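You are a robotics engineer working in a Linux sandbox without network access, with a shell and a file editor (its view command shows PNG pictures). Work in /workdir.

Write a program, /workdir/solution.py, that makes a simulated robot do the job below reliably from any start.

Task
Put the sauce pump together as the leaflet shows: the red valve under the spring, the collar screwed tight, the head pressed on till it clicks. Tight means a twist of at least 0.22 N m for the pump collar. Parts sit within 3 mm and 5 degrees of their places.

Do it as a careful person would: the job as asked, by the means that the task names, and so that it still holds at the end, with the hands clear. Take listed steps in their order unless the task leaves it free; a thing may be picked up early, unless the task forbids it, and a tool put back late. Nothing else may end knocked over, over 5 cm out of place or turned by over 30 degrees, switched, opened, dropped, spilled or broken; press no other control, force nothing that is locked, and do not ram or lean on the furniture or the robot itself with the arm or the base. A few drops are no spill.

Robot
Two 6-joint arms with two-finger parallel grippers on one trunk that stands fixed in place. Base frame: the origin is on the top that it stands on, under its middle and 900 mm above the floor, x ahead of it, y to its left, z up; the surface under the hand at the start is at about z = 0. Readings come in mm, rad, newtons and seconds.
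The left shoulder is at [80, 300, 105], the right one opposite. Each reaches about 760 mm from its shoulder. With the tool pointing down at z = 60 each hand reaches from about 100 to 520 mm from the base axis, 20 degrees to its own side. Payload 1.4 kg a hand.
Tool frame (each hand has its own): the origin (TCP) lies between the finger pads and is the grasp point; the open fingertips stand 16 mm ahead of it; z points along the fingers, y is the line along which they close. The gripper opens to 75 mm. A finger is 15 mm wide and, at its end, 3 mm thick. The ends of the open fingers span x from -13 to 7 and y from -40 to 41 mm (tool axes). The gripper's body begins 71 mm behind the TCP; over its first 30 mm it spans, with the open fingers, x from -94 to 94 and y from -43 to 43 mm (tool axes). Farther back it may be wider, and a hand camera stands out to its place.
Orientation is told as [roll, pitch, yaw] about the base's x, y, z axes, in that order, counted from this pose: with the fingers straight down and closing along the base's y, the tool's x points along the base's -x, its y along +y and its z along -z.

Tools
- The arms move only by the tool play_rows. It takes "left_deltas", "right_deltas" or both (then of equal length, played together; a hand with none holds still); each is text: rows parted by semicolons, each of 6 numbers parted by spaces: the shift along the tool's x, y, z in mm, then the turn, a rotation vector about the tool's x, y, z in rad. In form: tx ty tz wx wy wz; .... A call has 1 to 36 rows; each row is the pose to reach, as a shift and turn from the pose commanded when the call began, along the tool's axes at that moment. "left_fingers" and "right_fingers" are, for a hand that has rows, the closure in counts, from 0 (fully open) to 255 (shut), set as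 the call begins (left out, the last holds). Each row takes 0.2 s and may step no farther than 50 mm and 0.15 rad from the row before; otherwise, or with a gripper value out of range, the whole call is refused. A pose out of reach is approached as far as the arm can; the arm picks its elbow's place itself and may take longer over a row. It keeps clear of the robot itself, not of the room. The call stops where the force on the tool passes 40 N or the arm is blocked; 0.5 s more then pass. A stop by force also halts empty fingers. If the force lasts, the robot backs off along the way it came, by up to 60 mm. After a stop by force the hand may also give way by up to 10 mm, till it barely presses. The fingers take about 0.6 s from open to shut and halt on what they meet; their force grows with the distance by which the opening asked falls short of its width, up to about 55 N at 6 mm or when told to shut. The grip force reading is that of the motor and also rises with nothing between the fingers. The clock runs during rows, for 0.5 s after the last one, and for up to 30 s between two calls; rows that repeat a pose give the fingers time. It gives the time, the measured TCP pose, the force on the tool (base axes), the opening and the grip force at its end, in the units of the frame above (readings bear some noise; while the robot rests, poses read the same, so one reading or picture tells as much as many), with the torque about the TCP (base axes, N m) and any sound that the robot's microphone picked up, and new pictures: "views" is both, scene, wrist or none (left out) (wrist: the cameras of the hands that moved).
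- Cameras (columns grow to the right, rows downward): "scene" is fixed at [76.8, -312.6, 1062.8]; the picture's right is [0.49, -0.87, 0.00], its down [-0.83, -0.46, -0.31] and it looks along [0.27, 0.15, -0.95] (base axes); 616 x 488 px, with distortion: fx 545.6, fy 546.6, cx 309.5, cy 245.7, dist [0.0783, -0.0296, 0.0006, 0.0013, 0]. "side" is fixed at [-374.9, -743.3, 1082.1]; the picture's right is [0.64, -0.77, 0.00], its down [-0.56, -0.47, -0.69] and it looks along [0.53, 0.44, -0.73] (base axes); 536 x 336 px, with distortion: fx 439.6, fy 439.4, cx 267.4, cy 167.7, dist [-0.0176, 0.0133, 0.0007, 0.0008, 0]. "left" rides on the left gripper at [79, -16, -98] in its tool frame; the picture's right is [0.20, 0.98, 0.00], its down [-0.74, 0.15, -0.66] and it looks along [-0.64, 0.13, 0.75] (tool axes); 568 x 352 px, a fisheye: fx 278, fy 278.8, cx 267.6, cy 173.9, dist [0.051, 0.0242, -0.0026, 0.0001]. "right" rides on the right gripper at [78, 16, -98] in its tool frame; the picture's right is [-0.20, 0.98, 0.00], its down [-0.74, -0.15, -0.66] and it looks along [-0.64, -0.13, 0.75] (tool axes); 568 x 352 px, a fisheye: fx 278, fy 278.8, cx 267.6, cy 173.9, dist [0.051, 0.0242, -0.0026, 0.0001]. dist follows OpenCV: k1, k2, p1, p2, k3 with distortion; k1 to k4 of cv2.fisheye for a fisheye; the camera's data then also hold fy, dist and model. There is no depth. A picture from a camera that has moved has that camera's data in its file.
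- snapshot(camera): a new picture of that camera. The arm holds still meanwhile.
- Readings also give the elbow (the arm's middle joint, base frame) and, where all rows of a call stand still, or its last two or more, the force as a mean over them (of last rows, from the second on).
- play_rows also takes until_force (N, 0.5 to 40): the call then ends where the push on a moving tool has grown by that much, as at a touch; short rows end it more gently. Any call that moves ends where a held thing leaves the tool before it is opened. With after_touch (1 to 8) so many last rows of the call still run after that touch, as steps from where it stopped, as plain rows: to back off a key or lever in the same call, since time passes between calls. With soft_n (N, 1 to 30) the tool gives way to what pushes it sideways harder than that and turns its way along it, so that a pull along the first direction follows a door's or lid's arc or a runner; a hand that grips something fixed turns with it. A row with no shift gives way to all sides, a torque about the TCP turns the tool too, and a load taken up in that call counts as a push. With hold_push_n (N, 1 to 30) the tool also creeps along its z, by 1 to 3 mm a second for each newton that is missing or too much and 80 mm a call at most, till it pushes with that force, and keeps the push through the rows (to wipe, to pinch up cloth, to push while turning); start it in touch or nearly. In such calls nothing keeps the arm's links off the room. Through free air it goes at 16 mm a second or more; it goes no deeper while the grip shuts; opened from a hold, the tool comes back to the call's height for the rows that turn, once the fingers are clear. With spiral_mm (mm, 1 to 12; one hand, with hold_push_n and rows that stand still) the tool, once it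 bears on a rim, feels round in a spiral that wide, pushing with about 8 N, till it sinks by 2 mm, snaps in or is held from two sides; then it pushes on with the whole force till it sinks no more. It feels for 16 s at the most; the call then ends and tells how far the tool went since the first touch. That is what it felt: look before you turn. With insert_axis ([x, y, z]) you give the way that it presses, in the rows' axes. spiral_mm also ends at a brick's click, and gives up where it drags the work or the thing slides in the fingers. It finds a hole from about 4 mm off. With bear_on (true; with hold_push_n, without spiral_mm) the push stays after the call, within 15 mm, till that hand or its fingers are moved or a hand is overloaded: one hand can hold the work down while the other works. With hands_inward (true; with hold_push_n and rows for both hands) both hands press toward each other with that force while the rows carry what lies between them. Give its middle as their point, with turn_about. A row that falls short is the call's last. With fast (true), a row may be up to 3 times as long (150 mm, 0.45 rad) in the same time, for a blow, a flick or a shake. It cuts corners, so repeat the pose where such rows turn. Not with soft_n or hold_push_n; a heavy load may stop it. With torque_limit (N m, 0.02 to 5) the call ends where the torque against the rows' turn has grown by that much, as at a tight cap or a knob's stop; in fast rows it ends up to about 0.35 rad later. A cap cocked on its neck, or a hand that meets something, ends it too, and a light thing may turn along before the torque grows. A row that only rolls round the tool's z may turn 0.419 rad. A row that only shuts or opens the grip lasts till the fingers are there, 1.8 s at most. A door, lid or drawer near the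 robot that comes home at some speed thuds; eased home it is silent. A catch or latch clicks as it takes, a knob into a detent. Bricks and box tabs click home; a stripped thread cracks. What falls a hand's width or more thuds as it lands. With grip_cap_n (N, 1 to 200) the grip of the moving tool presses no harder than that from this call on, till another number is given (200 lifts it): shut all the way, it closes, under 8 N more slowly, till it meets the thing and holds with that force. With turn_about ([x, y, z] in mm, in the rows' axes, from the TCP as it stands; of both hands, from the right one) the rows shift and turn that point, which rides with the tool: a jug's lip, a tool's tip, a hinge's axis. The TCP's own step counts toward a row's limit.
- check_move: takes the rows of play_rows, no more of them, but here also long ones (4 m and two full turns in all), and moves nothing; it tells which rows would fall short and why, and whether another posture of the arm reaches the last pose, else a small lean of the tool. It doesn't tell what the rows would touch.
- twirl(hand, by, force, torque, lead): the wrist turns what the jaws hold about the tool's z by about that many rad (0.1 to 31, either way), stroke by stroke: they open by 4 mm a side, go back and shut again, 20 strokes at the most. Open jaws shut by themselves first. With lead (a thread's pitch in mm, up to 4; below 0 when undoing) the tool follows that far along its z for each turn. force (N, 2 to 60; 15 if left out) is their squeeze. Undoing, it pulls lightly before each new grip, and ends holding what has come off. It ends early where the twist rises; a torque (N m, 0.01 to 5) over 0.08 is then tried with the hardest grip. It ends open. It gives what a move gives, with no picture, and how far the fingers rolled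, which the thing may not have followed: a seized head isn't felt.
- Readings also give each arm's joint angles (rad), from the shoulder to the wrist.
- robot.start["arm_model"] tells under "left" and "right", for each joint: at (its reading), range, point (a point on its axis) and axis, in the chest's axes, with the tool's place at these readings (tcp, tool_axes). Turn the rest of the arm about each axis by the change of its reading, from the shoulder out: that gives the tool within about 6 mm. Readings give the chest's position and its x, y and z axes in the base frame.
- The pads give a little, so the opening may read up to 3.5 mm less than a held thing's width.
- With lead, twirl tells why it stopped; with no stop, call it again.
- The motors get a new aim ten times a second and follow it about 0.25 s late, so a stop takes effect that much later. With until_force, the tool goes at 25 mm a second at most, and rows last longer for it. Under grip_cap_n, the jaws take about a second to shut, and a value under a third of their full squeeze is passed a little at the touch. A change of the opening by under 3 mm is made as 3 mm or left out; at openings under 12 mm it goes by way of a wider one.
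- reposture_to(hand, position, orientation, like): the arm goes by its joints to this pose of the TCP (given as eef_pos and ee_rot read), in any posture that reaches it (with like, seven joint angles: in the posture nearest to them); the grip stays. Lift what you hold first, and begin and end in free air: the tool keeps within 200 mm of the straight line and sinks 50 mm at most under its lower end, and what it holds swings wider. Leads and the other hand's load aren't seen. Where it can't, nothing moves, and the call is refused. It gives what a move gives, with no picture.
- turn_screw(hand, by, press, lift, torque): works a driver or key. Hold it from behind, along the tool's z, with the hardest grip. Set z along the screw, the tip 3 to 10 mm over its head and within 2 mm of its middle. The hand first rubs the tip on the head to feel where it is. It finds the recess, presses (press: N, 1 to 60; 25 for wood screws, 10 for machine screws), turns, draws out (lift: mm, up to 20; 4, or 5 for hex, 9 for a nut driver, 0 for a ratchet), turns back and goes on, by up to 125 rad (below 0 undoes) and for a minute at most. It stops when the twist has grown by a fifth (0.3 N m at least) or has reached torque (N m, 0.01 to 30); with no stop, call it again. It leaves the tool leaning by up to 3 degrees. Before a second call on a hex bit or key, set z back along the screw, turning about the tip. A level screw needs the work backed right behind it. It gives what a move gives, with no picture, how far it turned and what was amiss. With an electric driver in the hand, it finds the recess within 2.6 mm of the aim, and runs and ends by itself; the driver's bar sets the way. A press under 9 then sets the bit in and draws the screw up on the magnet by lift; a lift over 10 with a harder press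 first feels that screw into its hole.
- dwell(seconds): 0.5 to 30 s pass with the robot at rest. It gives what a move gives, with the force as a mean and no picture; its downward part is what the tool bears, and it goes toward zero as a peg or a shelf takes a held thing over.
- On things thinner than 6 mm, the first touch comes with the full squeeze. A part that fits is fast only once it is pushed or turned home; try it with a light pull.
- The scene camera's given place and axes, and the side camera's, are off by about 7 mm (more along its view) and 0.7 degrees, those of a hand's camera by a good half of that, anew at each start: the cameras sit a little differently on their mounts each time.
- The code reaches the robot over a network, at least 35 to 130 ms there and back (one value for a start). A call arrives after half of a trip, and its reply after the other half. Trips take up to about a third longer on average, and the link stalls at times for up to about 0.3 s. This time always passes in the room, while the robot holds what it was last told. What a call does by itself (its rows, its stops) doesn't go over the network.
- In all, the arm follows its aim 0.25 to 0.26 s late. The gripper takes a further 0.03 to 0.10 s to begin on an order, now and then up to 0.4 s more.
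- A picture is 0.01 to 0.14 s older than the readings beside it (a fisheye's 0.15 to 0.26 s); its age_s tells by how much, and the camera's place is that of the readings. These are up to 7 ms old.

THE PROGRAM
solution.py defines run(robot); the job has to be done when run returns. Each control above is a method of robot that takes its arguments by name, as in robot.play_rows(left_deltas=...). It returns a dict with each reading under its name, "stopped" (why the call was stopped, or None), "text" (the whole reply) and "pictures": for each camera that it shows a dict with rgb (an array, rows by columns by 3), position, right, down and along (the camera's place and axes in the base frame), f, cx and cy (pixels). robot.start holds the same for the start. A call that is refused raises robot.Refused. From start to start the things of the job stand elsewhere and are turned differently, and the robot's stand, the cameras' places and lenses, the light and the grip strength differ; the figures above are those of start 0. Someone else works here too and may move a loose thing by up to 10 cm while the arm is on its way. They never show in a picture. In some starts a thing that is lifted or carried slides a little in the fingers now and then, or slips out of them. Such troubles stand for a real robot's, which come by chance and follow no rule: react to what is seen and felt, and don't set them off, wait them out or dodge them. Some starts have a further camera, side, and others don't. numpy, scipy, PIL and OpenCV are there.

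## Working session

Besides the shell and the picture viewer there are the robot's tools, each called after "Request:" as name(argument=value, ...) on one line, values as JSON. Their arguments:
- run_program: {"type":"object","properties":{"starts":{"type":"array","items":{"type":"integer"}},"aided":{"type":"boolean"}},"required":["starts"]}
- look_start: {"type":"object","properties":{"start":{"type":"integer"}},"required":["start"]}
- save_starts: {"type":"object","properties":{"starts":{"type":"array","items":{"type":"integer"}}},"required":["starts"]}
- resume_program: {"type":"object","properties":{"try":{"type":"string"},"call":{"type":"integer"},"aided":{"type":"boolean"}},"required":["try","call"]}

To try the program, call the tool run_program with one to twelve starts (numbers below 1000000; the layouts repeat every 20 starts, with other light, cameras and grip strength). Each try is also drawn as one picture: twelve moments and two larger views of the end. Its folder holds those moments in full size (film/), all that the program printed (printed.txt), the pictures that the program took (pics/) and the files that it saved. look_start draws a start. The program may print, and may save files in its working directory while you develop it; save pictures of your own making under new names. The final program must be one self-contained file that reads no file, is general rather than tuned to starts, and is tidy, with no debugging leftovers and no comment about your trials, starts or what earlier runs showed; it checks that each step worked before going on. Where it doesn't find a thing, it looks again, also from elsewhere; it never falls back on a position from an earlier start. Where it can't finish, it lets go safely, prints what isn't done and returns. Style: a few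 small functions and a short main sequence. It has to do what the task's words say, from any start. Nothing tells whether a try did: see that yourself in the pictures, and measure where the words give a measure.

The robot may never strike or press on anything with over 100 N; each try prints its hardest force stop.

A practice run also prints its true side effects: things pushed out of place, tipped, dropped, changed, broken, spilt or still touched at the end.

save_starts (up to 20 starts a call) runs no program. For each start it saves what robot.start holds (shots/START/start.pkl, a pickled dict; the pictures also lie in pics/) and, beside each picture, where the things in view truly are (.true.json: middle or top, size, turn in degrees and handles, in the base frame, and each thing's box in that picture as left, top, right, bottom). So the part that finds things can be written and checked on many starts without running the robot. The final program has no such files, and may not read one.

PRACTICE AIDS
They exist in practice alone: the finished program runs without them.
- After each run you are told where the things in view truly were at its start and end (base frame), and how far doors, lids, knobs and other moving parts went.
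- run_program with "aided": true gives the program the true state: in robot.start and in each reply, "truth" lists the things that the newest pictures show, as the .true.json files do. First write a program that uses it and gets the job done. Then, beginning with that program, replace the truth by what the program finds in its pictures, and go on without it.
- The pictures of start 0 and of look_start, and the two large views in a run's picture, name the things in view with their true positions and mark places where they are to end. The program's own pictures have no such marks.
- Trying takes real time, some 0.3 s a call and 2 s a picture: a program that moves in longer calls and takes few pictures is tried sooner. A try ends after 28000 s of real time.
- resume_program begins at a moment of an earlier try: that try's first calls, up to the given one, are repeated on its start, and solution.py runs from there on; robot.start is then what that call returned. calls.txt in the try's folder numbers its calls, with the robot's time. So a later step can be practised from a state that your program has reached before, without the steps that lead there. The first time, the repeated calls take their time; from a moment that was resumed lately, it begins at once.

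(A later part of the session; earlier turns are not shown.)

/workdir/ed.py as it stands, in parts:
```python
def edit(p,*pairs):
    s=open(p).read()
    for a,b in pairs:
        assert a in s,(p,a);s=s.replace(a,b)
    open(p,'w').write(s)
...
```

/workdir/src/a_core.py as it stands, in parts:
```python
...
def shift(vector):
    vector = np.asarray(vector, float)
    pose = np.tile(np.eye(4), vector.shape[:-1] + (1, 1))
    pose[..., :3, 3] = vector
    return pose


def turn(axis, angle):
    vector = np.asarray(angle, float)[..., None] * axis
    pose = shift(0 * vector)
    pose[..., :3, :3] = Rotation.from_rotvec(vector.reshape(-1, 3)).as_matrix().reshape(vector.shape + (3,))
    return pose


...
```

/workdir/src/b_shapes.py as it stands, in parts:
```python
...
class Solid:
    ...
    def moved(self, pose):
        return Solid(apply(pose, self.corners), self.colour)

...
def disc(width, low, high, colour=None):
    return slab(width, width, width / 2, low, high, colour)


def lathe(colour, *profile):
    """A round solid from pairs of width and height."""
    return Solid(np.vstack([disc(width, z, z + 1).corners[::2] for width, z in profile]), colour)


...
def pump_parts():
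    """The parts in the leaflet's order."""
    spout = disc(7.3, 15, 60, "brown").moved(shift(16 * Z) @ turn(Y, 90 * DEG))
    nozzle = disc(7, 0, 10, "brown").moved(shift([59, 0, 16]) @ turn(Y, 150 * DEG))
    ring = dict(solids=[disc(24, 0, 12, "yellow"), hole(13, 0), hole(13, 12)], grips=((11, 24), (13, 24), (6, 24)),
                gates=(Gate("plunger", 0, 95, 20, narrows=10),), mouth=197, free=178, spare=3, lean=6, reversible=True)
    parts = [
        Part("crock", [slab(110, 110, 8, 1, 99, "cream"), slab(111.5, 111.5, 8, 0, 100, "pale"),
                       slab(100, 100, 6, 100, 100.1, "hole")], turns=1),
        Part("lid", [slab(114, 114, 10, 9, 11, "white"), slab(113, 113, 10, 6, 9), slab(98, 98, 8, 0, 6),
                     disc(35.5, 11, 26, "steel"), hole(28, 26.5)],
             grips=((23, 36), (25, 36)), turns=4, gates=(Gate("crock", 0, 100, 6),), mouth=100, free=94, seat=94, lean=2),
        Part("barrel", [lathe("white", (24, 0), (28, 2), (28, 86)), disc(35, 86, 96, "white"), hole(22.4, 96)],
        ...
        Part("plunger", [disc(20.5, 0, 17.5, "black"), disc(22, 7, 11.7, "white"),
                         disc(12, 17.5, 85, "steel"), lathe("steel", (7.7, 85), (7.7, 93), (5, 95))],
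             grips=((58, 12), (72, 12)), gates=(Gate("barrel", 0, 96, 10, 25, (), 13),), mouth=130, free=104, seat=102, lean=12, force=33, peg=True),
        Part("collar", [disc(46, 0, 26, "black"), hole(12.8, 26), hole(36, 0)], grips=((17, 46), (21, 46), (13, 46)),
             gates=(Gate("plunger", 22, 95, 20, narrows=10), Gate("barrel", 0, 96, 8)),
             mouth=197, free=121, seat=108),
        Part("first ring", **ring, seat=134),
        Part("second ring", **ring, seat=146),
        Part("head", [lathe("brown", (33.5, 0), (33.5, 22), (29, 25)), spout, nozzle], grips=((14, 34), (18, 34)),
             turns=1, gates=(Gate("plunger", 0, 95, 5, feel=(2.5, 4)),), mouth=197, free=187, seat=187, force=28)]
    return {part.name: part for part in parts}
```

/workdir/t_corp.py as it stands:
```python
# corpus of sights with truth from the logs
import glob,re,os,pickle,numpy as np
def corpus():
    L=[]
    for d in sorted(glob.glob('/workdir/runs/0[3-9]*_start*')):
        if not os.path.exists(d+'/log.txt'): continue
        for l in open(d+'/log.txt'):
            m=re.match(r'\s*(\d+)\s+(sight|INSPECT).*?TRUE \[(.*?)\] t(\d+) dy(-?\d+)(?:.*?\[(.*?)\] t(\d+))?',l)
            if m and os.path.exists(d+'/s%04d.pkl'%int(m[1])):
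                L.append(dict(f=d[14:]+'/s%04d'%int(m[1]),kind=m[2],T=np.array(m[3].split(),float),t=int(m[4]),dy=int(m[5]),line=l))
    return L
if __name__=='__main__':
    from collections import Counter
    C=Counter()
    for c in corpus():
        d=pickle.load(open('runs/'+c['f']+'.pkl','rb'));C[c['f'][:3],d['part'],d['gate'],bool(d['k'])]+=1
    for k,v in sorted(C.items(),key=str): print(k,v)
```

```bash
cd /workdir && cat src/g_work.py
```

```text
# ---------------------------------------------------------------- handling parts

def plan_carry(bench, part):
    """The first carry of the best way to the pump, and whether it ends there or at a stop on the board."""
    @cache
    def stops():
        spots = free_spots(part, bench.board, things)
        return [np.concatenate(column) for column in
                zip(*(stop for spot in spots for stop in stops_at(spot, arms, part, bench.board, grasps, things)))]

    arms, grasps, things, starts = bench.arms, grasps_of(part), bench.things(part), same_poses(part, part.pose)
    taking, step = [ease_at_rest(arms, start, grasps, things) for start in starts], len(SPINS) // part.turns
    at_pump = ease_at_pump(arms, part, bench.crock.pose, grasps, things)
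    plain = (tilt(grasps.tools) > 120 * DEG) & ((part.name == "barrel") | ~steep(arms[0], grasps))
    for anyhow, count in ((False, 0), (False, 1), (True, 0), (False, 2), (True, 1), (True, 2)):
        ends = bench.crock.pose @ SPINS[::step]
        putting = spun(np.where(plain | anyhow, at_pump, -np.inf))[::step]
        for _ in range(count):
            ends, leaving, retaking = stops()
            putting = leaving + (retaking + putting.max(0) + grasps.merits).max((1, 2, 3), keepdims=True)
        carry = best_carry(arms, grasps, starts, taking, ends, putting)
        if carry.score > GRAZING / 2 + min(0, np.max(taking + grasps.merits)):
            break
    if not np.isfinite(carry.score):
        raise Trouble(f"the {part.name} lies where no hand can take it")
    return carry, count == 0


def approach(bench, arm, tool, thing, covers, point):
    """Brings the open hand near a tool pose; returns the move by which its own camera corrects a point of a thing."""
    bench.park(bench.rig.other(arm))
    bench.travel(arm, arm.model.solve(tool @ shift(-BACK_OFF * Z)))
    pose, score = glimpse(bench.look(arm.name), thing, point, covers + [bench.board])
    move = place(pose @ shift(point)) - place(thing.pose @ shift(point))
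    if score < 0.18 or norm(move) > 9:
        raise Trouble(f"the {thing.name} is not where it was")
    return shift(move)


def close_on(arm, tool, width):
    arm.slide(tool @ shift(-14 * Z), opening=min(75, width + SPARE))
    arm.settle(tool, PINCH, 6)
    arm.grip(0)
    if not -5 < arm.opening() - width < 3:
        raise Trouble("the fingers did not close on the part as they should")


def take(bench, part, carry):
    arm = carry.arm
    start = approach(bench, arm, carry.start @ carry.tool, part.at(carry.start), bench.covers(part),
                     place(carry.tool @ shift(PINCH))) @ carry.start
    close_on(arm, start @ carry.tool, carry.width)
    hold = inv(arm.pose()) @ start
    arm.load, arm.source, arm.hold = part, start, shift(-Y * place(hold @ carry.tool @ shift(PINCH))[1]) @ hold


def let_go(arm):
    arm.load = None
    arm.grip(min(75, arm.opening() + SPARE))
    arm.slide(arm.pose() @ shift(-BACK_OFF * Z))


def set_down(bench, arm, pose):
    tool = pose @ inv(arm.hold)
    bench.travel(arm, arm.model.solve(shift(LIFT * Z) @ tool))
    arm.settle(shift(12 * Z) @ tool, PINCH)
    arm.lower(shift(-6 * Z) @ tool, PINCH, 5)
    let_go(arm)


def watch(bench, arm, height, tools=()):
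    """Sets the other arm's camera on the pump, along the line on which this arm's fingers close; it leaves room for these tool poses."""
    target, other, side = place(bench.crock.pose @ shift(height * Z)), bench.rig.other(arm), arm.pose()[:3, 1]
    side = side * np.sign(side @ (place(other.model.links(other.joints())[0]) - target))
    then = [joints for joints in map(arm.model.solve, tools) if room(joints) > 0]
    if not bench.take_post(other, target, 22 if height > 150 else 30, 190, side, then):
        raise Trouble("the other hand cannot watch the pump")


def both_views(bench, arm):
    return [bench.look(arm.name), bench.look(bench.rig.other(arm).name)]


def landmark(bench, target):
    """A part of the pump together with the fitted ones that show where it is; with its freedoms and the other things."""
    names = {"barrel": ["lid"], "plunger": ["collar", "first ring", "second ring"]}.get(target.name, [])
    others = [bench.parts[name] for name in names if bench.parts[name] in bench.fitted]
    sway, spin = ((0.8 if others else 2.5), 0) if target.name == "plunger" else (0.4, 1.5)
    loose = freedoms((2.5, 2.5, 1.5), (sway, sway, spin), (NECK_TOP - target.seat) * Z)
    return Thing(target.name, joined(target, *others), target.pose), loose, bench.covers(target, *others)


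def sight_on_pump(bench, arm, part, loose, pivot, target, height):
    """With both hands' cameras: how a part lies at the pump and how well that fits. The pump's pose is brought up to
    date by the target, as this arm has it."""
    marks, marks_loose, covers = landmark(bench, target)
    views, held, tries = both_views(bench, arm), part is arm.load, []
    for wide in (1, 3):
        tries.append(fit_pair(views, [part, marks], [wide * loose, marks_loose], [pivot, height * Z],
                              [cover for cover in covers if cover is not part], wide, riding=not held))
        if min(score for _, score in tries[0]) > 0.3:
            break
    (pose, score), (seen, sure) = max(tries, key=lambda fits: fits[0][1] * fits[1][1] * (1.25 if fits is tries[0] else 1))
    if sure < 0.08 or target is bench.crock and norm(place(seen - target.pose)) > 9:
        raise Trouble(f"the {target.name} is not where it was")
    if target is bench.crock:  # its glaze mirrors the board, so it shows less exactly from here than from above
        return pose, score
    neck, spin = shift((NECK_TOP - target.seat) * Z), turn(Z, yaw(inv(target.pose) @ seen))
    bench.move_pump(shift(place((seen - target.pose) @ neck)) @ target.pose @ spin @ inv(target.pose))
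    target.pose = seen if target.name == "plunger" else target.pose
    return pose if held else target.pose @ inv(seen) @ pose, score


def sight(bench, arm, gate, entered=False):
    """Brings the poses of the held part and of the pump up to date."""
    part, pivot = arm.load, place(inv(arm.hold) @ shift(PINCH))[2] * Z
    loose = np.vstack([freedoms((1.5, 0.4, 1.5), (0.8, 2, 0.8), pivot, arm.hold[:3, :3]), freedoms(0 * Z, 2 * (part.turns < 24) * Z)])
    pose, score = sight_on_pump(bench, arm, part, loose, pivot, bench.parts[gate.target], gate.other)
    if score > 0.2:
        part.pose, arm.hold = pose, inv(arm.pose()) @ pose
    elif not entered:
        raise Trouble(f"the {part.name} is not in the fingers as it should be")


def offset(bench, part, gate):
    """Where the part's rim is, seen from the rim that it has to pass, in the crock's axes."""
    return place(part.pose @ shift(gate.own * Z) - bench.parts[gate.target].pose @ shift(gate.other * Z)) @ bench.crock.pose[:3, :3]


def tool_at(bench, arm, gate, spin, away):
    """The tool's pose that holds the part upright, with its rim this far from the gate's."""
    at_gate = shift(place(bench.parts[gate.target].pose @ shift(gate.other * Z) - bench.crock.pose)) @ bench.crock.pose
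    return at_gate @ shift(away - gate.own * Z) @ spin @ inv(arm.hold)


def line_up(bench, arm, gate, spin, away):
    """Brings the held part just over a gate."""
    for within in (0.9, 1.2, 1.5, 1.5):
        goal, point = tool_at(bench, arm, gate, spin, away), place(arm.hold @ shift(gate.own * Z))
        if norm(to_row(inv(arm.pose()) @ goal) / [8, 8, 8, 0.025, 0.025, 0.025]) > 1:
            arm.slide(goal)
        arm.arrive(point, place(goal @ shift(point)))
        sight(bench, arm, gate)
        if norm((offset(bench, arm.load, gate) - away) * [1, 1, 0.25]) < within and tilt(inv(bench.crock.pose) @ arm.load.pose) < 2.5 * DEG:
            break


def enter(bench, arm, gate, spin, away, force):
    """Lowers the held part through a gate, feeling about if it meets the rim; tells whether it is through."""
    def lower(push):
        return arm.lower(tool_at(bench, arm, gate, spin, offset(bench, part, gate) * [1, 1, 0] - gate.depth * Z), point, push)

    part, point = arm.load, place(arm.hold @ shift(gate.own * Z))
    arm.arrive(point, place(tool_at(bench, arm, gate, spin, away) @ shift(point)), HOVER + gate.narrows + 2)
    left, enough = lower(force), gate.depth - 3 if part.peg else min(gate.depth / 2, 5)
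    for radius in gate.feel:
        if left > 0.8 * enough:
            arm.wiggle(point, radius)
            left = lower(force)
    sight(bench, arm, gate, entered=True)
    if part.peg and left > enough and norm(offset(bench, part, gate)[:2]) < 1.3:
        left = lower(part.force)
        sight(bench, arm, gate, entered=True)
    return max(left, offset(bench, part, gate)[2] + gate.depth) < enough


def insert(bench, arm, spin):
    """Leads the held part through its gates, lifting it and looking again whenever it stays on a rim."""
    part = arm.load
    high, low = (bench.crock.pose @ spin @ shift(height * Z) @ inv(arm.hold)
                 for height in (arrival(part), lowest_hold(part, inv(arm.hold))))
    bench.travel(arm, arm.model.solve(high))
    watch(bench, arm, part.mouth, [shift(-20 * Z) @ low, low @ shift(-BACK_OFF * Z)])
    sight(bench, arm, part.gates[0])
    for gate in part.gates:
        for attempt in range(8):
            away = np.sqrt(max(attempt - 1, 0)) * turn(Z, 2.4 * attempt)[:3, 0] / 2 + (HOVER + gate.blocked * (attempt == 0)) * Z
            turned = spin @ turn(Z, DEG * np.sign(attempt) * (-1) ** attempt * (part.name == "lid"))
            line_up(bench, arm, gate, turned, away)
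            if enter(bench, arm, gate, turned, away, gate.force + min(attempt, 3) * 2 * part.peg):
                break
            arm.slide(shift((HOVER + 6 - offset(bench, part, gate)[2]) * bench.rig.up) @ arm.pose())
        else:
            raise Trouble(f"the {part.name} does not go in")


def straighten(bench, arm, spin):
    """Sets the held head square on the stem, which leaves it some play."""
    part, gate = arm.load, arm.load.gates[0]
    for _ in range(4):
        sight(bench, arm, gate, entered=True)
        if norm(to_row(inv(bench.crock.pose @ spin) @ part.pose)[3:]) < 1.5 * DEG:
            break
        arm.settle(tool_at(bench, arm, gate, spin, offset(bench, part, gate) * Z), place(arm.hold))


def push_down(bench, arm, spin):
    """Takes the held part down the pump as far as the fingers can, leaves it there and looks how it sits."""
    part, low = arm.load, lowest_hold(arm.load, inv(arm.hold))
    goal = place(inv(bench.crock.pose) @ part.pose) * [1, 1, 0] + (low - (12 if low == part.seat else 4)) * Z
    force = 7 if part.name == "head" and bench.rig.snaps else part.force
    arm.lower(bench.crock.pose @ shift(goal) @ spin @ inv(arm.hold), place(arm.hold), force)
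    if part.name == "head":
        watch(bench, arm, part.mouth, [arm.pose() @ shift(-BACK_OFF * Z)])
        straighten(bench, arm, spin)
    let_go(arm)
    if part.name not in SUNK:
        inspect(bench, arm, part)


def inspect(bench, arm, part):
    """Finds how a part sits on the pump."""
    target = bench.parts[part.gates[-1].target]
    watch(bench, arm, (part.seat + part.grips[0][0] + min(part.mouth, BARREL_TOP)) / 2)
    height = max(bench.height(part), part.seat)
    part.pose = bench.crock.pose @ turn(Z, yaw(inv(bench.crock.pose) @ part.pose)) @ shift(height * Z)
    pivot = np.clip(part.mouth - height, 0, part.length) * Z
    loose = freedoms((0.7, 0.7, 4), (part.lean / 2, part.lean / 2, 3 * (part.turns < 24)), pivot)
    part.pose, score = sight_on_pump(bench, arm, part, loose, pivot, target, part.gates[-1].other)
    if score < 0.15:
        raise Trouble(f"the {part.name} is not to be seen on the pump")


def bring(bench, part):
    """Puts a loose part on the pump, or else lays it where that can be done from."""
    carry, to_pump = plan_carry(bench, part)
    take(bench, part, carry)
    carry.arm.slide(shift(LIFT * Z) @ carry.arm.pose(), 8)
    if to_pump:
        spin = inv(bench.crock.pose) @ carry.end
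        insert(bench, carry.arm, spin)
        push_down(bench, carry.arm, spin)
    else:
        set_down(bench, carry.arm, carry.end)
        bench.find_again(part)


def push_again(bench, part):
    """Takes a new hold of a part that is on the pump but not home."""
    grasps, things, crock = grasps_of(part), bench.things(part), bench.crock.pose
    start = part.pose if part.turns < 24 else crock @ shift(bench.height(part) * Z)
    end = crock @ turn(Z, yaw(inv(crock) @ start) - wrap(yaw(inv(crock) @ start), 2 * np.pi / part.turns))
    carry = best_carry(bench.arms, grasps, [start], [ease_at_rest(bench.arms, start, grasps, things)],
                       [end], ease_at_pump(bench.arms, part, end, grasps, things)[None])
    if not np.isfinite(carry.score):
        raise Trouble(f"no hand can push the {part.name} home")
    take(bench, part, carry)
    push_down(bench, carry.arm, inv(crock) @ end)


def press(bench, barrel):
    """Presses the barrel home, with the fingertips on its rim."""
    lid, clear, low = bench.parts["lid"], bench.height(barrel) + barrel.length + 20, BARREL_TOP - 6
    options = axis_grasps(bench.arms, bench.crock.pose, (clear + 6, low + 12), 30, bench.things(barrel))
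    arm, tools, scores = max(options, key=lambda option: option[2].max())
    if not np.isfinite(scores.max()):
        raise Trouble("no hand can press on the barrel")
    tool, up = tools[scores.argmax()], bench.rig.up
    bench.move_pump(approach(bench, arm, tool, lid, bench.covers(lid), 20 * Z))
    aim = shift(place(bench.crock.pose - tool @ shift(FINGERTIP))) @ tool
    arm.slide(shift(clear * up) @ aim, opening=24)
    arm.settle(shift((clear - 8) * up) @ aim, FINGERTIP)
    left = arm.lower(shift(low * up) @ aim, FINGERTIP, barrel.force)
    barrel.pose = bench.crock.pose @ shift((low + left - 2 - barrel.length) * Z)
    arm.slide(shift(15 * Z) @ arm.pose())
    arm.slide(arm.pose() @ shift(-35 * Z), opening=75)
    inspect(bench, arm, barrel)


def turn_stroke(arm, path):
    """Turns what the fingers hold along these joints, at last in small steps; tells whether it took a firm twist."""
    path = path + arm.aim - path[0]
    stopped = arm.play([*path[1:], path[-1]], torque_limit=0.3)["stopped"]
    for _ in range(10 if stopped else 0):
        at = norm(path - arm.aim, axis=1).argmin()
        if arm.reading("torque") @ arm.rig.up > TIGHT or at == len(path) - 1:
            break
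        arm.play([arm.aim + (path[at + 1] - path[at]) / 2] * 2, trust=0)
    tight = arm.reading("torque") @ arm.rig.up > TIGHT
    arm.play([arm.joints()] * 2)
    return tight


def screw_tight(bench, collar):
    """Turns the collar stroke by stroke, with the hand leaning past the stem, until it takes a firm twist."""
    def sweep(option):
        runs = np.tile(option[2], 2) > GRAZING / 2
        lengths = [np.argmin(np.append(runs[start:start + 25], False)) for start in range(72)]
        start = max(range(72), key=lambda start: (lengths[start], np.tile(option[2], 2)[start:start + lengths[start]].sum()))
        return option[0], option[1][np.arange(start, start + lengths[start])[::-1] % 72]

    options = axis_grasps(bench.arms, bench.crock.pose, [127], 58, bench.things(collar))
    arm, tools = max(map(sweep, options), key=lambda option: len(option[1]))
    if len(tools) < 6:
        raise Trouble("no hand has room to turn the collar")
    tools = approach(bench, arm, tools[len(tools) // 2], collar, bench.covers(collar), collar.middle) @ tools
    path = arm.model.solve(tools)
    arm.slide(tools[len(tools) // 2], opening=58)
    for _ in range(int(1700 / (5 * len(tools) - 5))):
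        arm.play(path[norm(path - arm.joints(), axis=1).argmin()::-1])
        arm.settle(tools[0], PINCH)
        arm.grip(0)
        arm.slide(shift(-1.5 * bench.rig.up) @ arm.pose(), trust=0)
        tight = turn_stroke(arm, path)
        arm.grip(58)
        if tight:
            arm.slide(arm.pose() @ shift(-BACK_OFF * Z), opening=75)
            collar.pose = bench.crock.pose @ shift((collar.seat + 1) * Z)
            return arm
    raise Trouble("the collar does not come tight")


def is_home(bench, part):
    local = inv(bench.crock.pose) @ part.pose
    level = abs(local[2, 2]) > np.cos(part.lean * DEG)
    return bench.height(part) < part.seat + part.spare and level and (part.name != "head" or bench.rig.snaps and abs(yaw(local)) < 3 * DEG)


def free_hands(bench):
    """Leaves what a hand holds on the pump if it is there, or else where it came from."""
    for arm in bench.arms:
        arm.ease_off()
        if arm.load and not bench.on_pump(arm.load):
            arm.slide(shift(np.clip(arrival(arm.load) - bench.height(arm.load), 0, LIFT) * Z) @ arm.pose())
            set_down(bench, arm, arm.source)
        elif arm.load or arm.opening() < 70:
            let_go(arm)


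def mount(bench, part):
    """Gets a part into its place, and looks afresh whenever something goes wrong on the way."""
    troubled = False
    for _ in range(10):
        try:
            if troubled:
                free_hands(bench)
                bench.survey_again(part)
            troubled, tight = False, part.name != "collar"
            if not bench.on_pump(part):
                bring(bench, part)
            elif part.name == "barrel":
                press(bench, part)
            elif part.name == "collar" and bench.height(part) < part.free:
                inspect(bench, screw_tight(bench, part), part)
                tight = True
            elif not is_home(bench, part):
                push_again(bench, part)
            if bench.on_pump(part) and is_home(bench, part) and tight:
                bench.fitted.append(part)
                for done in bench.fitted[:-1] if part.name in SUNK else bench.fitted:
                    done.pose = bench.crock.pose @ shift(done.seat * Z)
                return
        except Trouble as trouble:
            print(f"Looking again, as {trouble}.")
            troubled = True
    raise Trouble(f"the {part.name} would not go into its place")
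```

```bash
cd /workdir && cat exp.py old/drive.py dev.py ed.py; cat t_s.py
```

```text
# dev harness: logging, truth, dumps
import dev,traceback,copy,resource
from dev import *
NAMES={'crock':'sauce crock','lid':'crock lid','barrel':'pump barrel','valve':'foot valve','spring':'return spring','plunger':'pump plunger','collar':'pump collar','head':'pump head'}
S=type('S',(),dict(spy=None,f=None,depth=0,n=0))
def log(*a):
    if S.f is None: S.f=open('log.txt','a')
    print('%4d'%(S.spy.n if S.spy else 0)+' '*S.depth,*['%.2f'%x if isinstance(x,(float,np.floating)) else np.array2string(x,precision=1) if isinstance(x,np.ndarray) else x for x in a],file=S.f,flush=True)
class Spy:
    def __init__(s,robot): s.r=robot;s.start=robot.start;s.Refused=robot.Refused;s.truth={};s.n=0;s.t=0;s.note(robot.start);S.spy=s
    def note(s,r):
        if 'left_eef_pos' not in r and not r.get('pictures'): s.last=dict(r,truth=s.last.get('truth'));return
        rings=[t for t in r.get('truth') or [] if t['name']=='portion ring']
        if len(rings)==2: s.truth['rings']=rings
        for t in r.get('truth') or []: s.truth[t['name']]=t
        s.last=r;s.t=r.get('time_s',s.t)
    def __getattr__(s,n):
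        if n.startswith('__'): raise AttributeError(n)
        def f(**k):
            if s.t>getattr(S,'until',1e9): S.until=1e9;raise KeyboardInterrupt('out of time')
            r=getattr(s.r,n)(**k);s.n+=1;s.note(r);pickle.dump((s.n,n,k,{a:b for a,b in r.items() if a not in('pictures','truth')}),open('calls.pkl','ab'))
            if any(w in r['text'] for w in('heard','sound','click','thud','crack')): log('HEARD',[l[:80] for l in r['text'].split('\n') if any(w in l for w in('heard','sound','click','thud','crack'))],{k:v for k,v in r.items() if 'sound' in k or 'heard' in k})
            if r.get('stopped'): log('STOP',r['stopped'][:150])
            return r
        return f
def true_pose(part,t):
    h=max(S.corners[:,2].max() for S in part.solids);y=t['yaw']*DEG
    M=shift(t['centre'])@turn(Z,y-90*DEG*(part.name in('crock','head')))@shift(-h/2*Z)
    return M@shift(-24*X) if part.name=='head' else M
def centre(p,pose=None):
    h=max(S.corners[:,2].max() for S in p.solids);return place((p.pose if pose is None else pose)@shift(h/2*Z+24*X*(p.name=='head')))
def tr(p,pose=None):
    T=S.spy.truth
    if 'ring' in p.name.split():
        L=[t for t in S.spy.last.get('truth') or [] if t['name']=='portion ring']+T.get('rings',[])
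        return min(L[:2],key=lambda t:norm(centre(p,pose)-t['centre'])) if L else None
    return T.get(NAMES[p.name])
def vs(p,pose=None):
    pose=p.pose if pose is None else pose
    if pose is None: return 'none'
    t=tr(p,pose);c=centre(p,pose)
    return '%s t%.0f y%.0f'%(c.round(),tilt(pose)/DEG,wrap(yaw(pose)+np.pi/2)/DEG)+(' err %s T t%.0f y%.0f'%((c-t['centre']).round(1),t['tilt'],t['yaw']) if t else '')
def rel(p):
    t=tr(p);c=S.spy.truth.get('sauce crock')
    if not t or not c: return ''
    h=max(S.corners[:,2].max() for S in p.solids);d=np.subtract(t['centre'],c['centre'])+[0,0,50-h/2]
    if p.name=='head': d=d-turn(Z,(t['yaw']-90)*DEG)[:3,0]*24
    return 'TRUE %s t%.0f dy%.0f'%(d.round(),t['tilt'],wrap(t['yaw']-c['yaw'],90 if p.name=='lid' else 360))
def slim(v): return dict(v.__dict__,hands=dict(v.hands))
def vdump(views,name='views.pkl'): pickle.dump([slim(v) for v in views],open(name,'wb'))
def mkview(d):
    v=View(d['camera'],d['picture'],d['pose'],d['joints'],d['hands'],d.get('balance',np.ones(3)));v.__dict__.update(d);return v
def vload(name): return [mkview(d) for d in pickle.load(open(name,'rb'))]
def dump(b,name,views=True,**k):
    st=dict(models={n:(a.drawn_mount,a.model.error,a.slack,a.extra,a.load and a.load.name,a.hold) for n,a in b.rig.arms.items()},scene=b.rig.scene_error,balance=b.rig.balance,board=b.board.pose,poses={n:p.pose for n,p in b.parts.items()},fitted=[p.name for p in b.fitted],truth=S.spy.truth,n=S.spy.n,views=[slim(v) for v in b.views[-30:]] if views else [],**k)
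    pickle.dump(st,open(name,'wb'))
def restore(b,name):
    st=pickle.load(open(name,'rb'))
    for n,a in b.rig.arms.items():
        a.drawn_mount,e,a.slack,a.extra,l,a.hold=st['models'][n];a.aim=a.joints();a.model=ArmModel(a.side,a.drawn_mount,e);a.load=l and b.parts[l]
    b.rig.scene_error=st['scene'];b.rig.balance=st['balance'];b.board=Thing('board',BOARD,st['board']);b.fixtures=fixtures(b.board)
    for n,p in st['poses'].items(): b.parts[n].pose=p
    b.fitted=[b.parts[n] for n in st['fitted']];b.views=[mkview(d) for d in st['views']];return st
def resume(robot,path):
    spy=Spy(robot);spy.start=dict(robot.start,pictures=pickle.load(open('/workdir/shots/0/start.pkl','rb'))['pictures'])
    b=Bench(spy);st=restore(b,'/workdir/runs/'+path);spy.n=st['n'];spy.truth=dict(st['truth'],**spy.truth);return b
def oops():
    t=traceback.format_exc().strip().split('\n');m=('OOPS',[l.strip().split('/')[-1].replace('.py", line','').replace(', in','') for l in t if l.strip().startswith('File') and 'exp.py' not in l][-5:],t[-1]);print(*m);log(*m)
def overlay(v,things,centre,half,size=330,covers=()):
    c=np.array(centre,float);d=c-place(v.pose);r=unit(np.cross(d,Z));u=unit(np.cross(r,d))
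    a,b=np.meshgrid(np.linspace(-half,half,size),np.linspace(half,-half,size))
    im=cv2.remap(v.picture['rgb'][:,:,::-1],v.project(c+a[...,None]*r+b[...,None]*u).astype(np.float32),None,cv2.INTER_CUBIC)
    for t,col in zip(things,((0,255,0),(0,0,255),(255,0,255),(0,255,255))):
        for _,loc,_,_ in t.outline(place(v.pose)):
            P=apply(t.pose,loc);P=P[shown(v,P,list(covers)+[o for o in things if o is not t])]-place(v.pose);P=P*((d@d)/(P@d))[:,None]-d
            for x,y in zip(P@r,P@u): cv2.circle(im,(int(round((x/half+1)*(size-1)/2)),int(round((1-y/half)*(size-1)/2))),1,col,-1)
    return im
def hook(owner,name,after=None,before=None):
    fn=getattr(owner,name,None)
    if fn is None: return
    def g(*a,**k):
        if before: before(*a,**k)
        S.depth+=1
        try: r=fn(*a,**k)
        finally: S.depth-=1
        if after:
            try: after(r,*a,**k)
            except Exception: log('hook failed',name,traceback.format_exc()[-300:])
        return r
    setattr(owner,name,g)
def limit(n):
    S.count=getattr(S,'count',0)+(n=='free_hands')
    if S.count>getattr(S,'most',4): raise KeyboardInterrupt('too many troubles')
def trace():
    G=[];F=[]
    hook(dev,'glimpse',lambda r,v,t,p,c,*a,**k:G.append((v,t,r,p,c)))
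    hook(dev,'fit',lambda r,V,t,*a,**k:F.__setitem__(slice(None),[r[1]]))
    def show(b,part,target,c,half):
        m,_,cov=landmark(b,target);V=b.views[-2:];p0=V[1].pose;V[1].move_to(S.cam)
        cv2.imwrite('s%04d_%s.jpg'%(S.spy.n,part.name.replace(' ','')),mont([overlay(v,[part,m],c,half,300,[x for x in cov if x is not part]) for v in V],2));V[1].move_to(p0)
    def scs(): return ' '.join('%.2f/%.2f'%(r[0][1],r[1][1]) for r in S.R)
    def sight_(r,b,arm,gate,**k):
        part=arm.load;t=b.parts[gate.target];h=gate.other;c=place(t.pose@shift(h*Z));show(b,part,t,c+5*Z,80 if part.name=='lid' else 46);p=shift(gate.own*Z)
        log('sight',t.name,scs(),'at',offset(b,part,gate),'t%.1f'%(tilt(inv(b.crock.pose)@part.pose)/DEG),'y%.1f'%(yaw(inv(b.crock.pose)@part.pose)/DEG) if part.turns<24 else '','dp',place(part.pose@p)-place(S.pre['poses'][part.name]@p),'dt',c-place(S.pre['poses'][t.name]@shift(h*Z)),rel(part),'tt%.1f'%(tilt(t.pose)/DEG)+rel(t)[4:] if t.name=='plunger' else 'L'+rel(b.parts['lid'])[4:] if k else '')
    def inspect_(r,b,arm,part):
        t=b.parts[part.gates[-1].target];show(b,part,t,place(b.crock.pose@shift((part.seat+part.length+110)/2*Z)),75);L=inv(b.crock.pose)@part.pose
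        log('INSPECT',scs(),place(L),'t%.1f y%.1f'%(tilt(L)/DEG,yaw(L)/DEG),rel(part),'L'+rel(b.parts['lid'])[4:],'crock',vs(b.crock)[-42:])
    def presight(b,arm,gate,**k): S.pre=dict(poses={n:p.pose for n,p in b.parts.items()},hold=arm.hold,fitted=[p.name for p in b.fitted],part=(arm.load or gate).name,gate=arm.load and arm.load.gates.index(gate),k=k);S.b=b;S.R=[]
    hook(dev,'sight',sight_,presight);hook(dev,'inspect',inspect_,presight)
    hook(dev,'fit_pair',lambda r,*a,**k:S.R.append(r))
    hook(dev,'both_views',lambda r,*a:pickle.dump(dict(S.pre,views=[slim(v) for v in r]),open('s%04d.pkl'%S.spy.n,'wb')))
    hook(View,'move_to',before=lambda v,p:setattr(S,'cam',v.pose))
    def watch_(r,b,arm,h,*a):
        t=place(b.crock.pose@shift(h*Z));o=b.rig.other(arm);e=place(o.pose()@o.model.mount)-t
        log('watch d%.0f down %.0f off-y %.0f'%(norm(e),np.arcsin(unit(e)[2])/DEG,np.arccos(abs(unit(e[:2])@unit(arm.pose()[:2,1])))/DEG))
    hook(dev,'watch',watch_)
    hook(Rig,'allows',lambda r,rig,arm,*a:r or log('NOT ALLOWED',arm.name,S.spy.last.get('text','')[:170]))
    hook(Bench,'find_pump',lambda r,b:log('pump',vs(b.crock)))
    def appr(r,b,arm,tool,t,c,p):
        v,t,(m,sc),p,c=G[-1];cv2.imwrite('s%04d_app.jpg'%S.spy.n,overlay(v,[t.at(m)],place(t.pose@shift(p)),60,300,c));log('approach',arm.name,t.name,sc,place(r))
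    hook(dev,'approach',appr)
    for n in('bring','press','push_again','free_hands','set_down'): hook(dev,n,before=lambda b,*a,n=n:(log(n.upper()),limit(n),n in('press','push_again') and dump(b,'b%04d_%s.pkl'%(S.spy.n,n),False)))
    hook(Bench,'survey_again',before=lambda b,p:(log('SURVEY'),setattr(S,'pre2',{n:q.pose for n,q in b.parts.items()})))
    hook(Bench,'locate',before=lambda b,p,hints=():S.spy.n>150 and dump(b,'l%04d_%s.pkl'%(S.spy.n,p.name.replace(' ','')),hints=hints,pre=getattr(S,'pre2',0)))
    hook(dev,'refit',lambda r,V,p,*a:S.depth<3 and S.spy.n>150 and log('refit',p.name,r[1]))
    hook(dev,'screw_tight',before=lambda b,p:dump(b,'b%04d_screw.pkl'%S.spy.n,False))
    def twist(r,rig,c,**k):
        if getattr(S,'tw',0):
            a=rig.arms['left' if 'left_deltas' in k else 'right'];log('twist',a.reading('torque').round(2).tolist(),'yaw %.0f z %.1f'%(yaw(a.pose())/DEG,a.at(PINCH)[2]),a.reading('ft_force'))
    hook(Rig,'call',twist);hook(dev,'turn_stroke',lambda *a:setattr(S,'tw',0),lambda *a:setattr(S,'tw',1))
    hook(Arm,'arrive',lambda r,a,p,t,o=0:log('arrive %.0f'%o,a.at(p)-t+o*a.rig.up,'F %.0f'%a.push()))
    hook(dev,'enter',lambda r,*a:log('ENTER',r))
    hook(Arm,'wiggle',lambda r,a,p,rad:log('wiggle',rad,a.at(p)-S.p,a.reading('ft_force')),lambda a,p,*k:setattr(S,'p',a.at(p)))
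    hook(dev,'plan_carry',lambda r,b,p:log('plan',p.name,r[1],r[0].arm.name,'score',r[0].score,'lean %.0f h %.0f end t%.0f'%(np.arccos(-r[0].tool[2,2])/DEG,place(r[0].tool@shift(PINCH))[2],tilt(r[0].end)/DEG),vs(p)))
    hook(dev,'close_on',lambda r,arm,t,w:log('closed',arm.opening(),w))
    hook(dev,'mount',before=lambda b,p,*a:(dump(b,'b%04d_%s.pkl'%(S.spy.n,p.name.replace(' ',''))),log('MOUNT',p.name,'cpu %.0f t %.0f mem %d'%(time.process_time(),S.spy.t,resource.getrusage(0).ru_maxrss/1000))))
    hook(dev,'insert',before=lambda b,a,e:dump(b,'b%04d_insert.pkl'%S.spy.n,False,spin=e))
    hook(Arm,'lower',lambda r,arm,goal,point,force,*a:log('lower f%.0f left %.1f maxF %.0f'%(force,r,S.F),arm.reading('ft_force'),'off',(place(arm.pose()@shift(point))-place(goal@shift(point)))[:2]),lambda *a:setattr(S,'F',0))
    hook(Arm,'push',lambda r,a:setattr(S,'F',max(getattr(S,'F',0),r)))
    hook(Bench,'locate',lambda r,b,p,*a:log('located',p.name,vs(p)))
    hook(dev,'find',lambda r,V,p,*a:log('find',p.name,[(place(q)[:2].round().tolist(),round(float(s),2)) for q,s in r[:3]]))
    hook(Bench,'find_label',lambda r,b:log('label',vs(b.crock)))
    hook(dev,'label_shares',lambda r,*a:log('shares',(r*10).round()))
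    hook(dev,'screw_tight',lambda r,b,p:log('screwed',r.reading('torque')))
    init=Trouble.__init__;Trouble.__init__=lambda s,m:(init(s,m),log('TROUBLE',m))[0]
def verdict(b):
    for c in('scene','left','right'): b.rig.look(c)
    if S.spy.truth: log('END',*['%s %s;'%(n,rel(p)[5:]) for n,p in b.parts.items() if p.pose is not None and n!='crock'])

def calls(run):
    f=open('/workdir/runs/%s/calls.pkl'%run,'rb');L=[]
    while True:
        try: L.append(pickle.load(f))
        except EOFError: return L
import sys;sys.path.insert(0,'/workdir')
from exp import *
def run(robot):
    b=Bench(Spy(robot));trace();S.until=1700;S.most=3
    try:
        b.survey()
        for p in list(b.parts.values())[1:]: dev.mount(b,p)
        log('DONE t %.0f'%S.spy.t);b.park(*b.arms)
    except BaseException: oops()
    verdict(b)
# development helpers: loads src modules into one namespace
os_=__import__("os");os_.environ.update(OMP_NUM_THREADS="1",OPENBLAS_NUM_THREADS="1")
import glob,pickle,os,sys,time
import numpy as np
np.set_printoptions(precision=2,suppress=True,linewidth=170)
for _f in sorted(glob.glob('/workdir/src/*.py')):
    exec(compile(open(_f).read(),_f,'exec'),globals())
cv2.setNumThreads(0)
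from mont import mont
import __main__
class Fake:
    class Refused(Exception): pass
    def __init__(s,start): s.start=start
    def snapshot(s,camera): return s.next
def replay(L,pick=lambda r:True):
    f=Fake(L[0]);rig=Rig(f);V=[]
    for r in L[1:]:
        if 'left_eef_pos' in r:
            rig.reply=r
            for a in rig.arms.values(): a.update()
        for k in r.get('pictures',{}):
            if k!='side' and pick(r): f.next=r;v=rig.look(k);v.tag=r.get('tag');v.truth=r.get('truth');V.append(v)
    return rig,V
def rectify(v,centre,half=(30,30),k=7,up=Z):
    centre=np.array(centre,float);d=centre-place(v.pose);r=unit(np.cross(d,up))
    a,b=np.meshgrid(np.arange(-half[0]*k,half[0]*k)/k,-np.arange(-half[1]*k,half[1]*k)/k)
    px=v.project(centre+a[...,None]*r+b[...,None]*up).astype(np.float32)
    im=cv2.remap(v.picture['rgb'][:,:,::-1],px,None,cv2.INTER_CUBIC)
    for i in range(-half[0]//5*5,half[0]+1,5):
        for j in range(-half[1]//5*5,half[1]+1,5):
            cv2.circle(im,((i+half[0])*k,(half[1]-j)*k),2 if i==0 or j==0 else 1,(0,255,0),-1)
    cv2.putText(im,'el%.0f d%.0f z%.0f'%(np.degrees(np.arcsin(-unit(d)[2])),norm(d),centre[2]),(2,12),0,.45,(255,255,255));return im
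def edit(p,*pairs):
    s=open(p).read()
    for a,b in pairs:
        assert a in s,(p,a);s=s.replace(a,b)
    open(p,'w').write(s)
def cut(p,a,b,new):
    s=open(p).read();i=s.index(a);j=s.index(b,i) if b else len(s);open(p,'w').write(s[:i]+new+s[j:])
# replay saved sights: python t_s.py eval [filter] | python t_s.py run n n ...
from exp import *
from t_corp import corpus
def load(f):
    d=pickle.load(open('/workdir/runs/%s.pkl'%f,'rb'));V=[mkview(v) for v in d['views']]
    b=Bench.__new__(Bench);b.parts=pump_parts();b.crock=b.parts['crock'];b.views=V
    for n,p in d['poses'].items(): b.parts[n].pose=p
    b.fitted=[b.parts[n] for n in d['fitted']];return b,V,d
hook(dev,'fit_pair',lambda r,V,*a,**k:S.R.append(r))
def redo(f,pic=False):
    b,V,d=load(f);part=b.parts[d['part']];tool=V[0].hands[V[0].camera][0];held=d['gate'] is not None;S.R=[]
    arm=type('A',(),dict(name=0,hold=d['hold'],load=part if held else None,pose=lambda s:tool))()
    dev.both_views=lambda *a:list(V);dev.watch=lambda *a:0;ok=''
    try: dev.sight(b,arm,part.gates[d['gate']],**d['k']) if held else dev.inspect(b,arm,part)
    except Trouble as e: ok=str(e)
    im=None
    if pic:
        t=b.parts[part.gates[d['gate']].target] if held else b.parts[part.gates[-1].target];m,_,cov=landmark(b,t);cov=[c for c in cov if c is not part]
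        c=place(t.pose@shift(part.gates[d['gate']].other*Z))+5*Z if held else place(part.pose@shift(part.length*Z/2))
        V[1].move_to(S.cam)
        im=mont([overlay(v,[part,m],c,80 if part.name=='lid' else 46 if held else 70,300,cov) for v in V],2)
    return b,part,d,ok,im
_mv=View.move_to
def mv(v,p): S.cam=v.pose;_mv(v,p)
View.move_to=mv
def one(c):
    t0=time.process_time()
    try: b,p,d,ok,_=redo(c['f'])
    except IndexError: return None
    L=inv(b.crock.pose)@p.pose;e=centre(p)-place(b.crock.pose)-[0,0,p.length/2]-c['T']
    if p.name=='head': e-=24*p.pose[:3,0]
    m=re.search(r'at \[(.*?)\] t([\d.]+)',c['line'])
    return dict(c,part=p.name,gate=d['gate'],ent=bool(d['k']),e=e,tilt=tilt(p.pose)/DEG,ok=ok,sc=[[round(float(s),2) for _,s in r] for r in S.R],cpu=time.process_time()-t0,old=m and float(m[2]))
import re
if __name__=='__main__':
    if sys.argv[1]=='eval':
        from multiprocessing import Pool
        C=[c for c in corpus() if re.search(sys.argv[2],c['f'])];N=sys.argv[3].split(',') if len(sys.argv)>3 else None
        def keep(c):
            d=pickle.load(open('runs/'+c['f']+'.pkl','rb'));return (N is None or d['part'].split()[-1] in N) and (d['gate'] is None)==('INSP' in os.environ)
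        R=[r for r in Pool(2).map(one,[c for c in C if keep(c)],4) if r];pickle.dump(R,open('v/eval.pkl','wb'))
        for k in sorted({(r['part'],r['gate'],r['ent']) for r in R},key=str):
            Q=[r for r in R if (r['part'],r['gate'],r['ent'])==k];E=np.array([r['e'] for r in Q]);xy=norm(E[:,:2],axis=1);dt=np.array([r['tilt']-r['t'] for r in Q])
            print(k,len(Q),'xy med %.1f p90 %.1f max %.1f | z mean %.1f sd %.1f | tilt med %.1f max %.1f | trouble %d wide %d cpu %.1f'%(np.median(xy),np.quantile(xy,.9),xy.max(),E[:,2].mean(),E[:,2].std(),np.median(abs(dt)),abs(dt).max(),sum(bool(r['ok']) for r in Q),sum(len(r['sc'])>1 for r in Q),np.mean([r['cpu'] for r in Q])))
    else:
        I=[]
        for n in sys.argv[2:]:
            f=n if '/' in n else sys.argv[1]+'/s%04d'%int(n);b,p,d,ok,im=redo(f,True);I.append(im);print(f,p.name,[[round(float(s),2) for _,s in r] for r in S.R],ok)
        cv2.imwrite('v/a.jpg',mont(I,2))
```

```bash
cd /workdir && (time python t_s.py eval '^04[45]' head) 2>&1 | grep -v '^$\|user\|sys' ; cp v/eval.pkl v/eval_old.pkl
cat > p1.py <<'E'
from ed import *
edit('src/b_shapes.py',
('''    spout = disc(7.3, 15, 60, "brown").moved(shift(16 * Z) @ turn(Y, 90 * DEG))
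    nozzle = disc(7, 0, 10, "brown").moved(shift([59, 0, 16]) @ turn(Y, 150 * DEG))
''','''    spout = disc(7.3, 15, 59, "brown").moved(shift(15.3 * Z) @ turn(Y, 90 * DEG))
    nozzle = disc(7, 0, 9, "brown").moved(shift([58, 0, 15.3]) @ turn(Y, 142 * DEG))
'''),
('lathe("brown", (33.5, 0), (33.5, 22), (29, 25))','lathe("brown", (33, 0), (34, 0.5), (34, 19.9), (30, 23.3))'),
('mouth=197, free=187, seat=187, force=28','mouth=197, free=188, seat=188, spare=3, force=28'))
E
PYTHONPATH=. python p1.py; python t_s.py eval '^04[45]' head; cat t_corp.py; ls runs | tail -25
```

```text
('head', 0, False) 20 xy med 2.7 p90 4.8 max 7.3 | z mean -2.2 sd 7.5 | tilt med 1.0 max 5.0 | trouble 0 wide 2 cpu 0.8
('head', 0, True) 17 xy med 2.3 p90 4.5 max 9.9 | z mean -2.8 sd 7.1 | tilt med 0.8 max 4.7 | trouble 0 wide 3 cpu 0.8
real	0m15.618s
('head', 0, False) 20 xy med 2.6 p90 4.4 max 7.6 | z mean -2.1 sd 7.4 | tilt med 1.0 max 4.7 | trouble 0 wide 2 cpu 0.8
('head', 0, True) 17 xy med 2.0 p90 4.1 max 8.8 | z mean -2.7 sd 7.0 | tilt med 0.8 max 3.9 | trouble 0 wide 2 cpu 0.8
# corpus of sights with truth from the logs
import glob,re,os,pickle,numpy as np
def corpus():
    L=[]
    for d in sorted(glob.glob('/workdir/runs/0[3-9]*_start*')):
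        if not os.path.exists(d+'/log.txt'): continue
        for l in open(d+'/log.txt'):
            m=re.match(r'\s*(\d+)\s+(sight|INSPECT).*?TRUE \[(.*?)\] t(\d+) dy(-?\d+)(?:.*?\[(.*?)\] t(\d+))?',l)
            if m and os.path.exists(d+'/s%04d.pkl'%int(m[1])):
                L.append(dict(f=d[14:]+'/s%04d'%int(m[1]),kind=m[2],T=np.array(m[3].split(),float),t=int(m[4]),dy=int(m[5]),line=l))
    return L
if __name__=='__main__':
    from collections import Counter
    C=Counter()
    for c in corpus():
        d=pickle.load(open('runs/'+c['f']+'.pkl','rb'));C[c['f'][:3],d['part'],d['gate'],bool(d['k'])]+=1
    for k,v in sorted(C.items(),key=str): print(k,v)
039_start118
039_start119
041_start139
042_start121
042_start123
042_start124
042_start125
042_start126
042_start128
042_start132
042_start133
042_start136
042_start139
043_start126
044_start126
045_start143
045_start144
045_start146
045_start147
045_start148
045_start149
045_start150
045_start152
045_start153
045_start156
```

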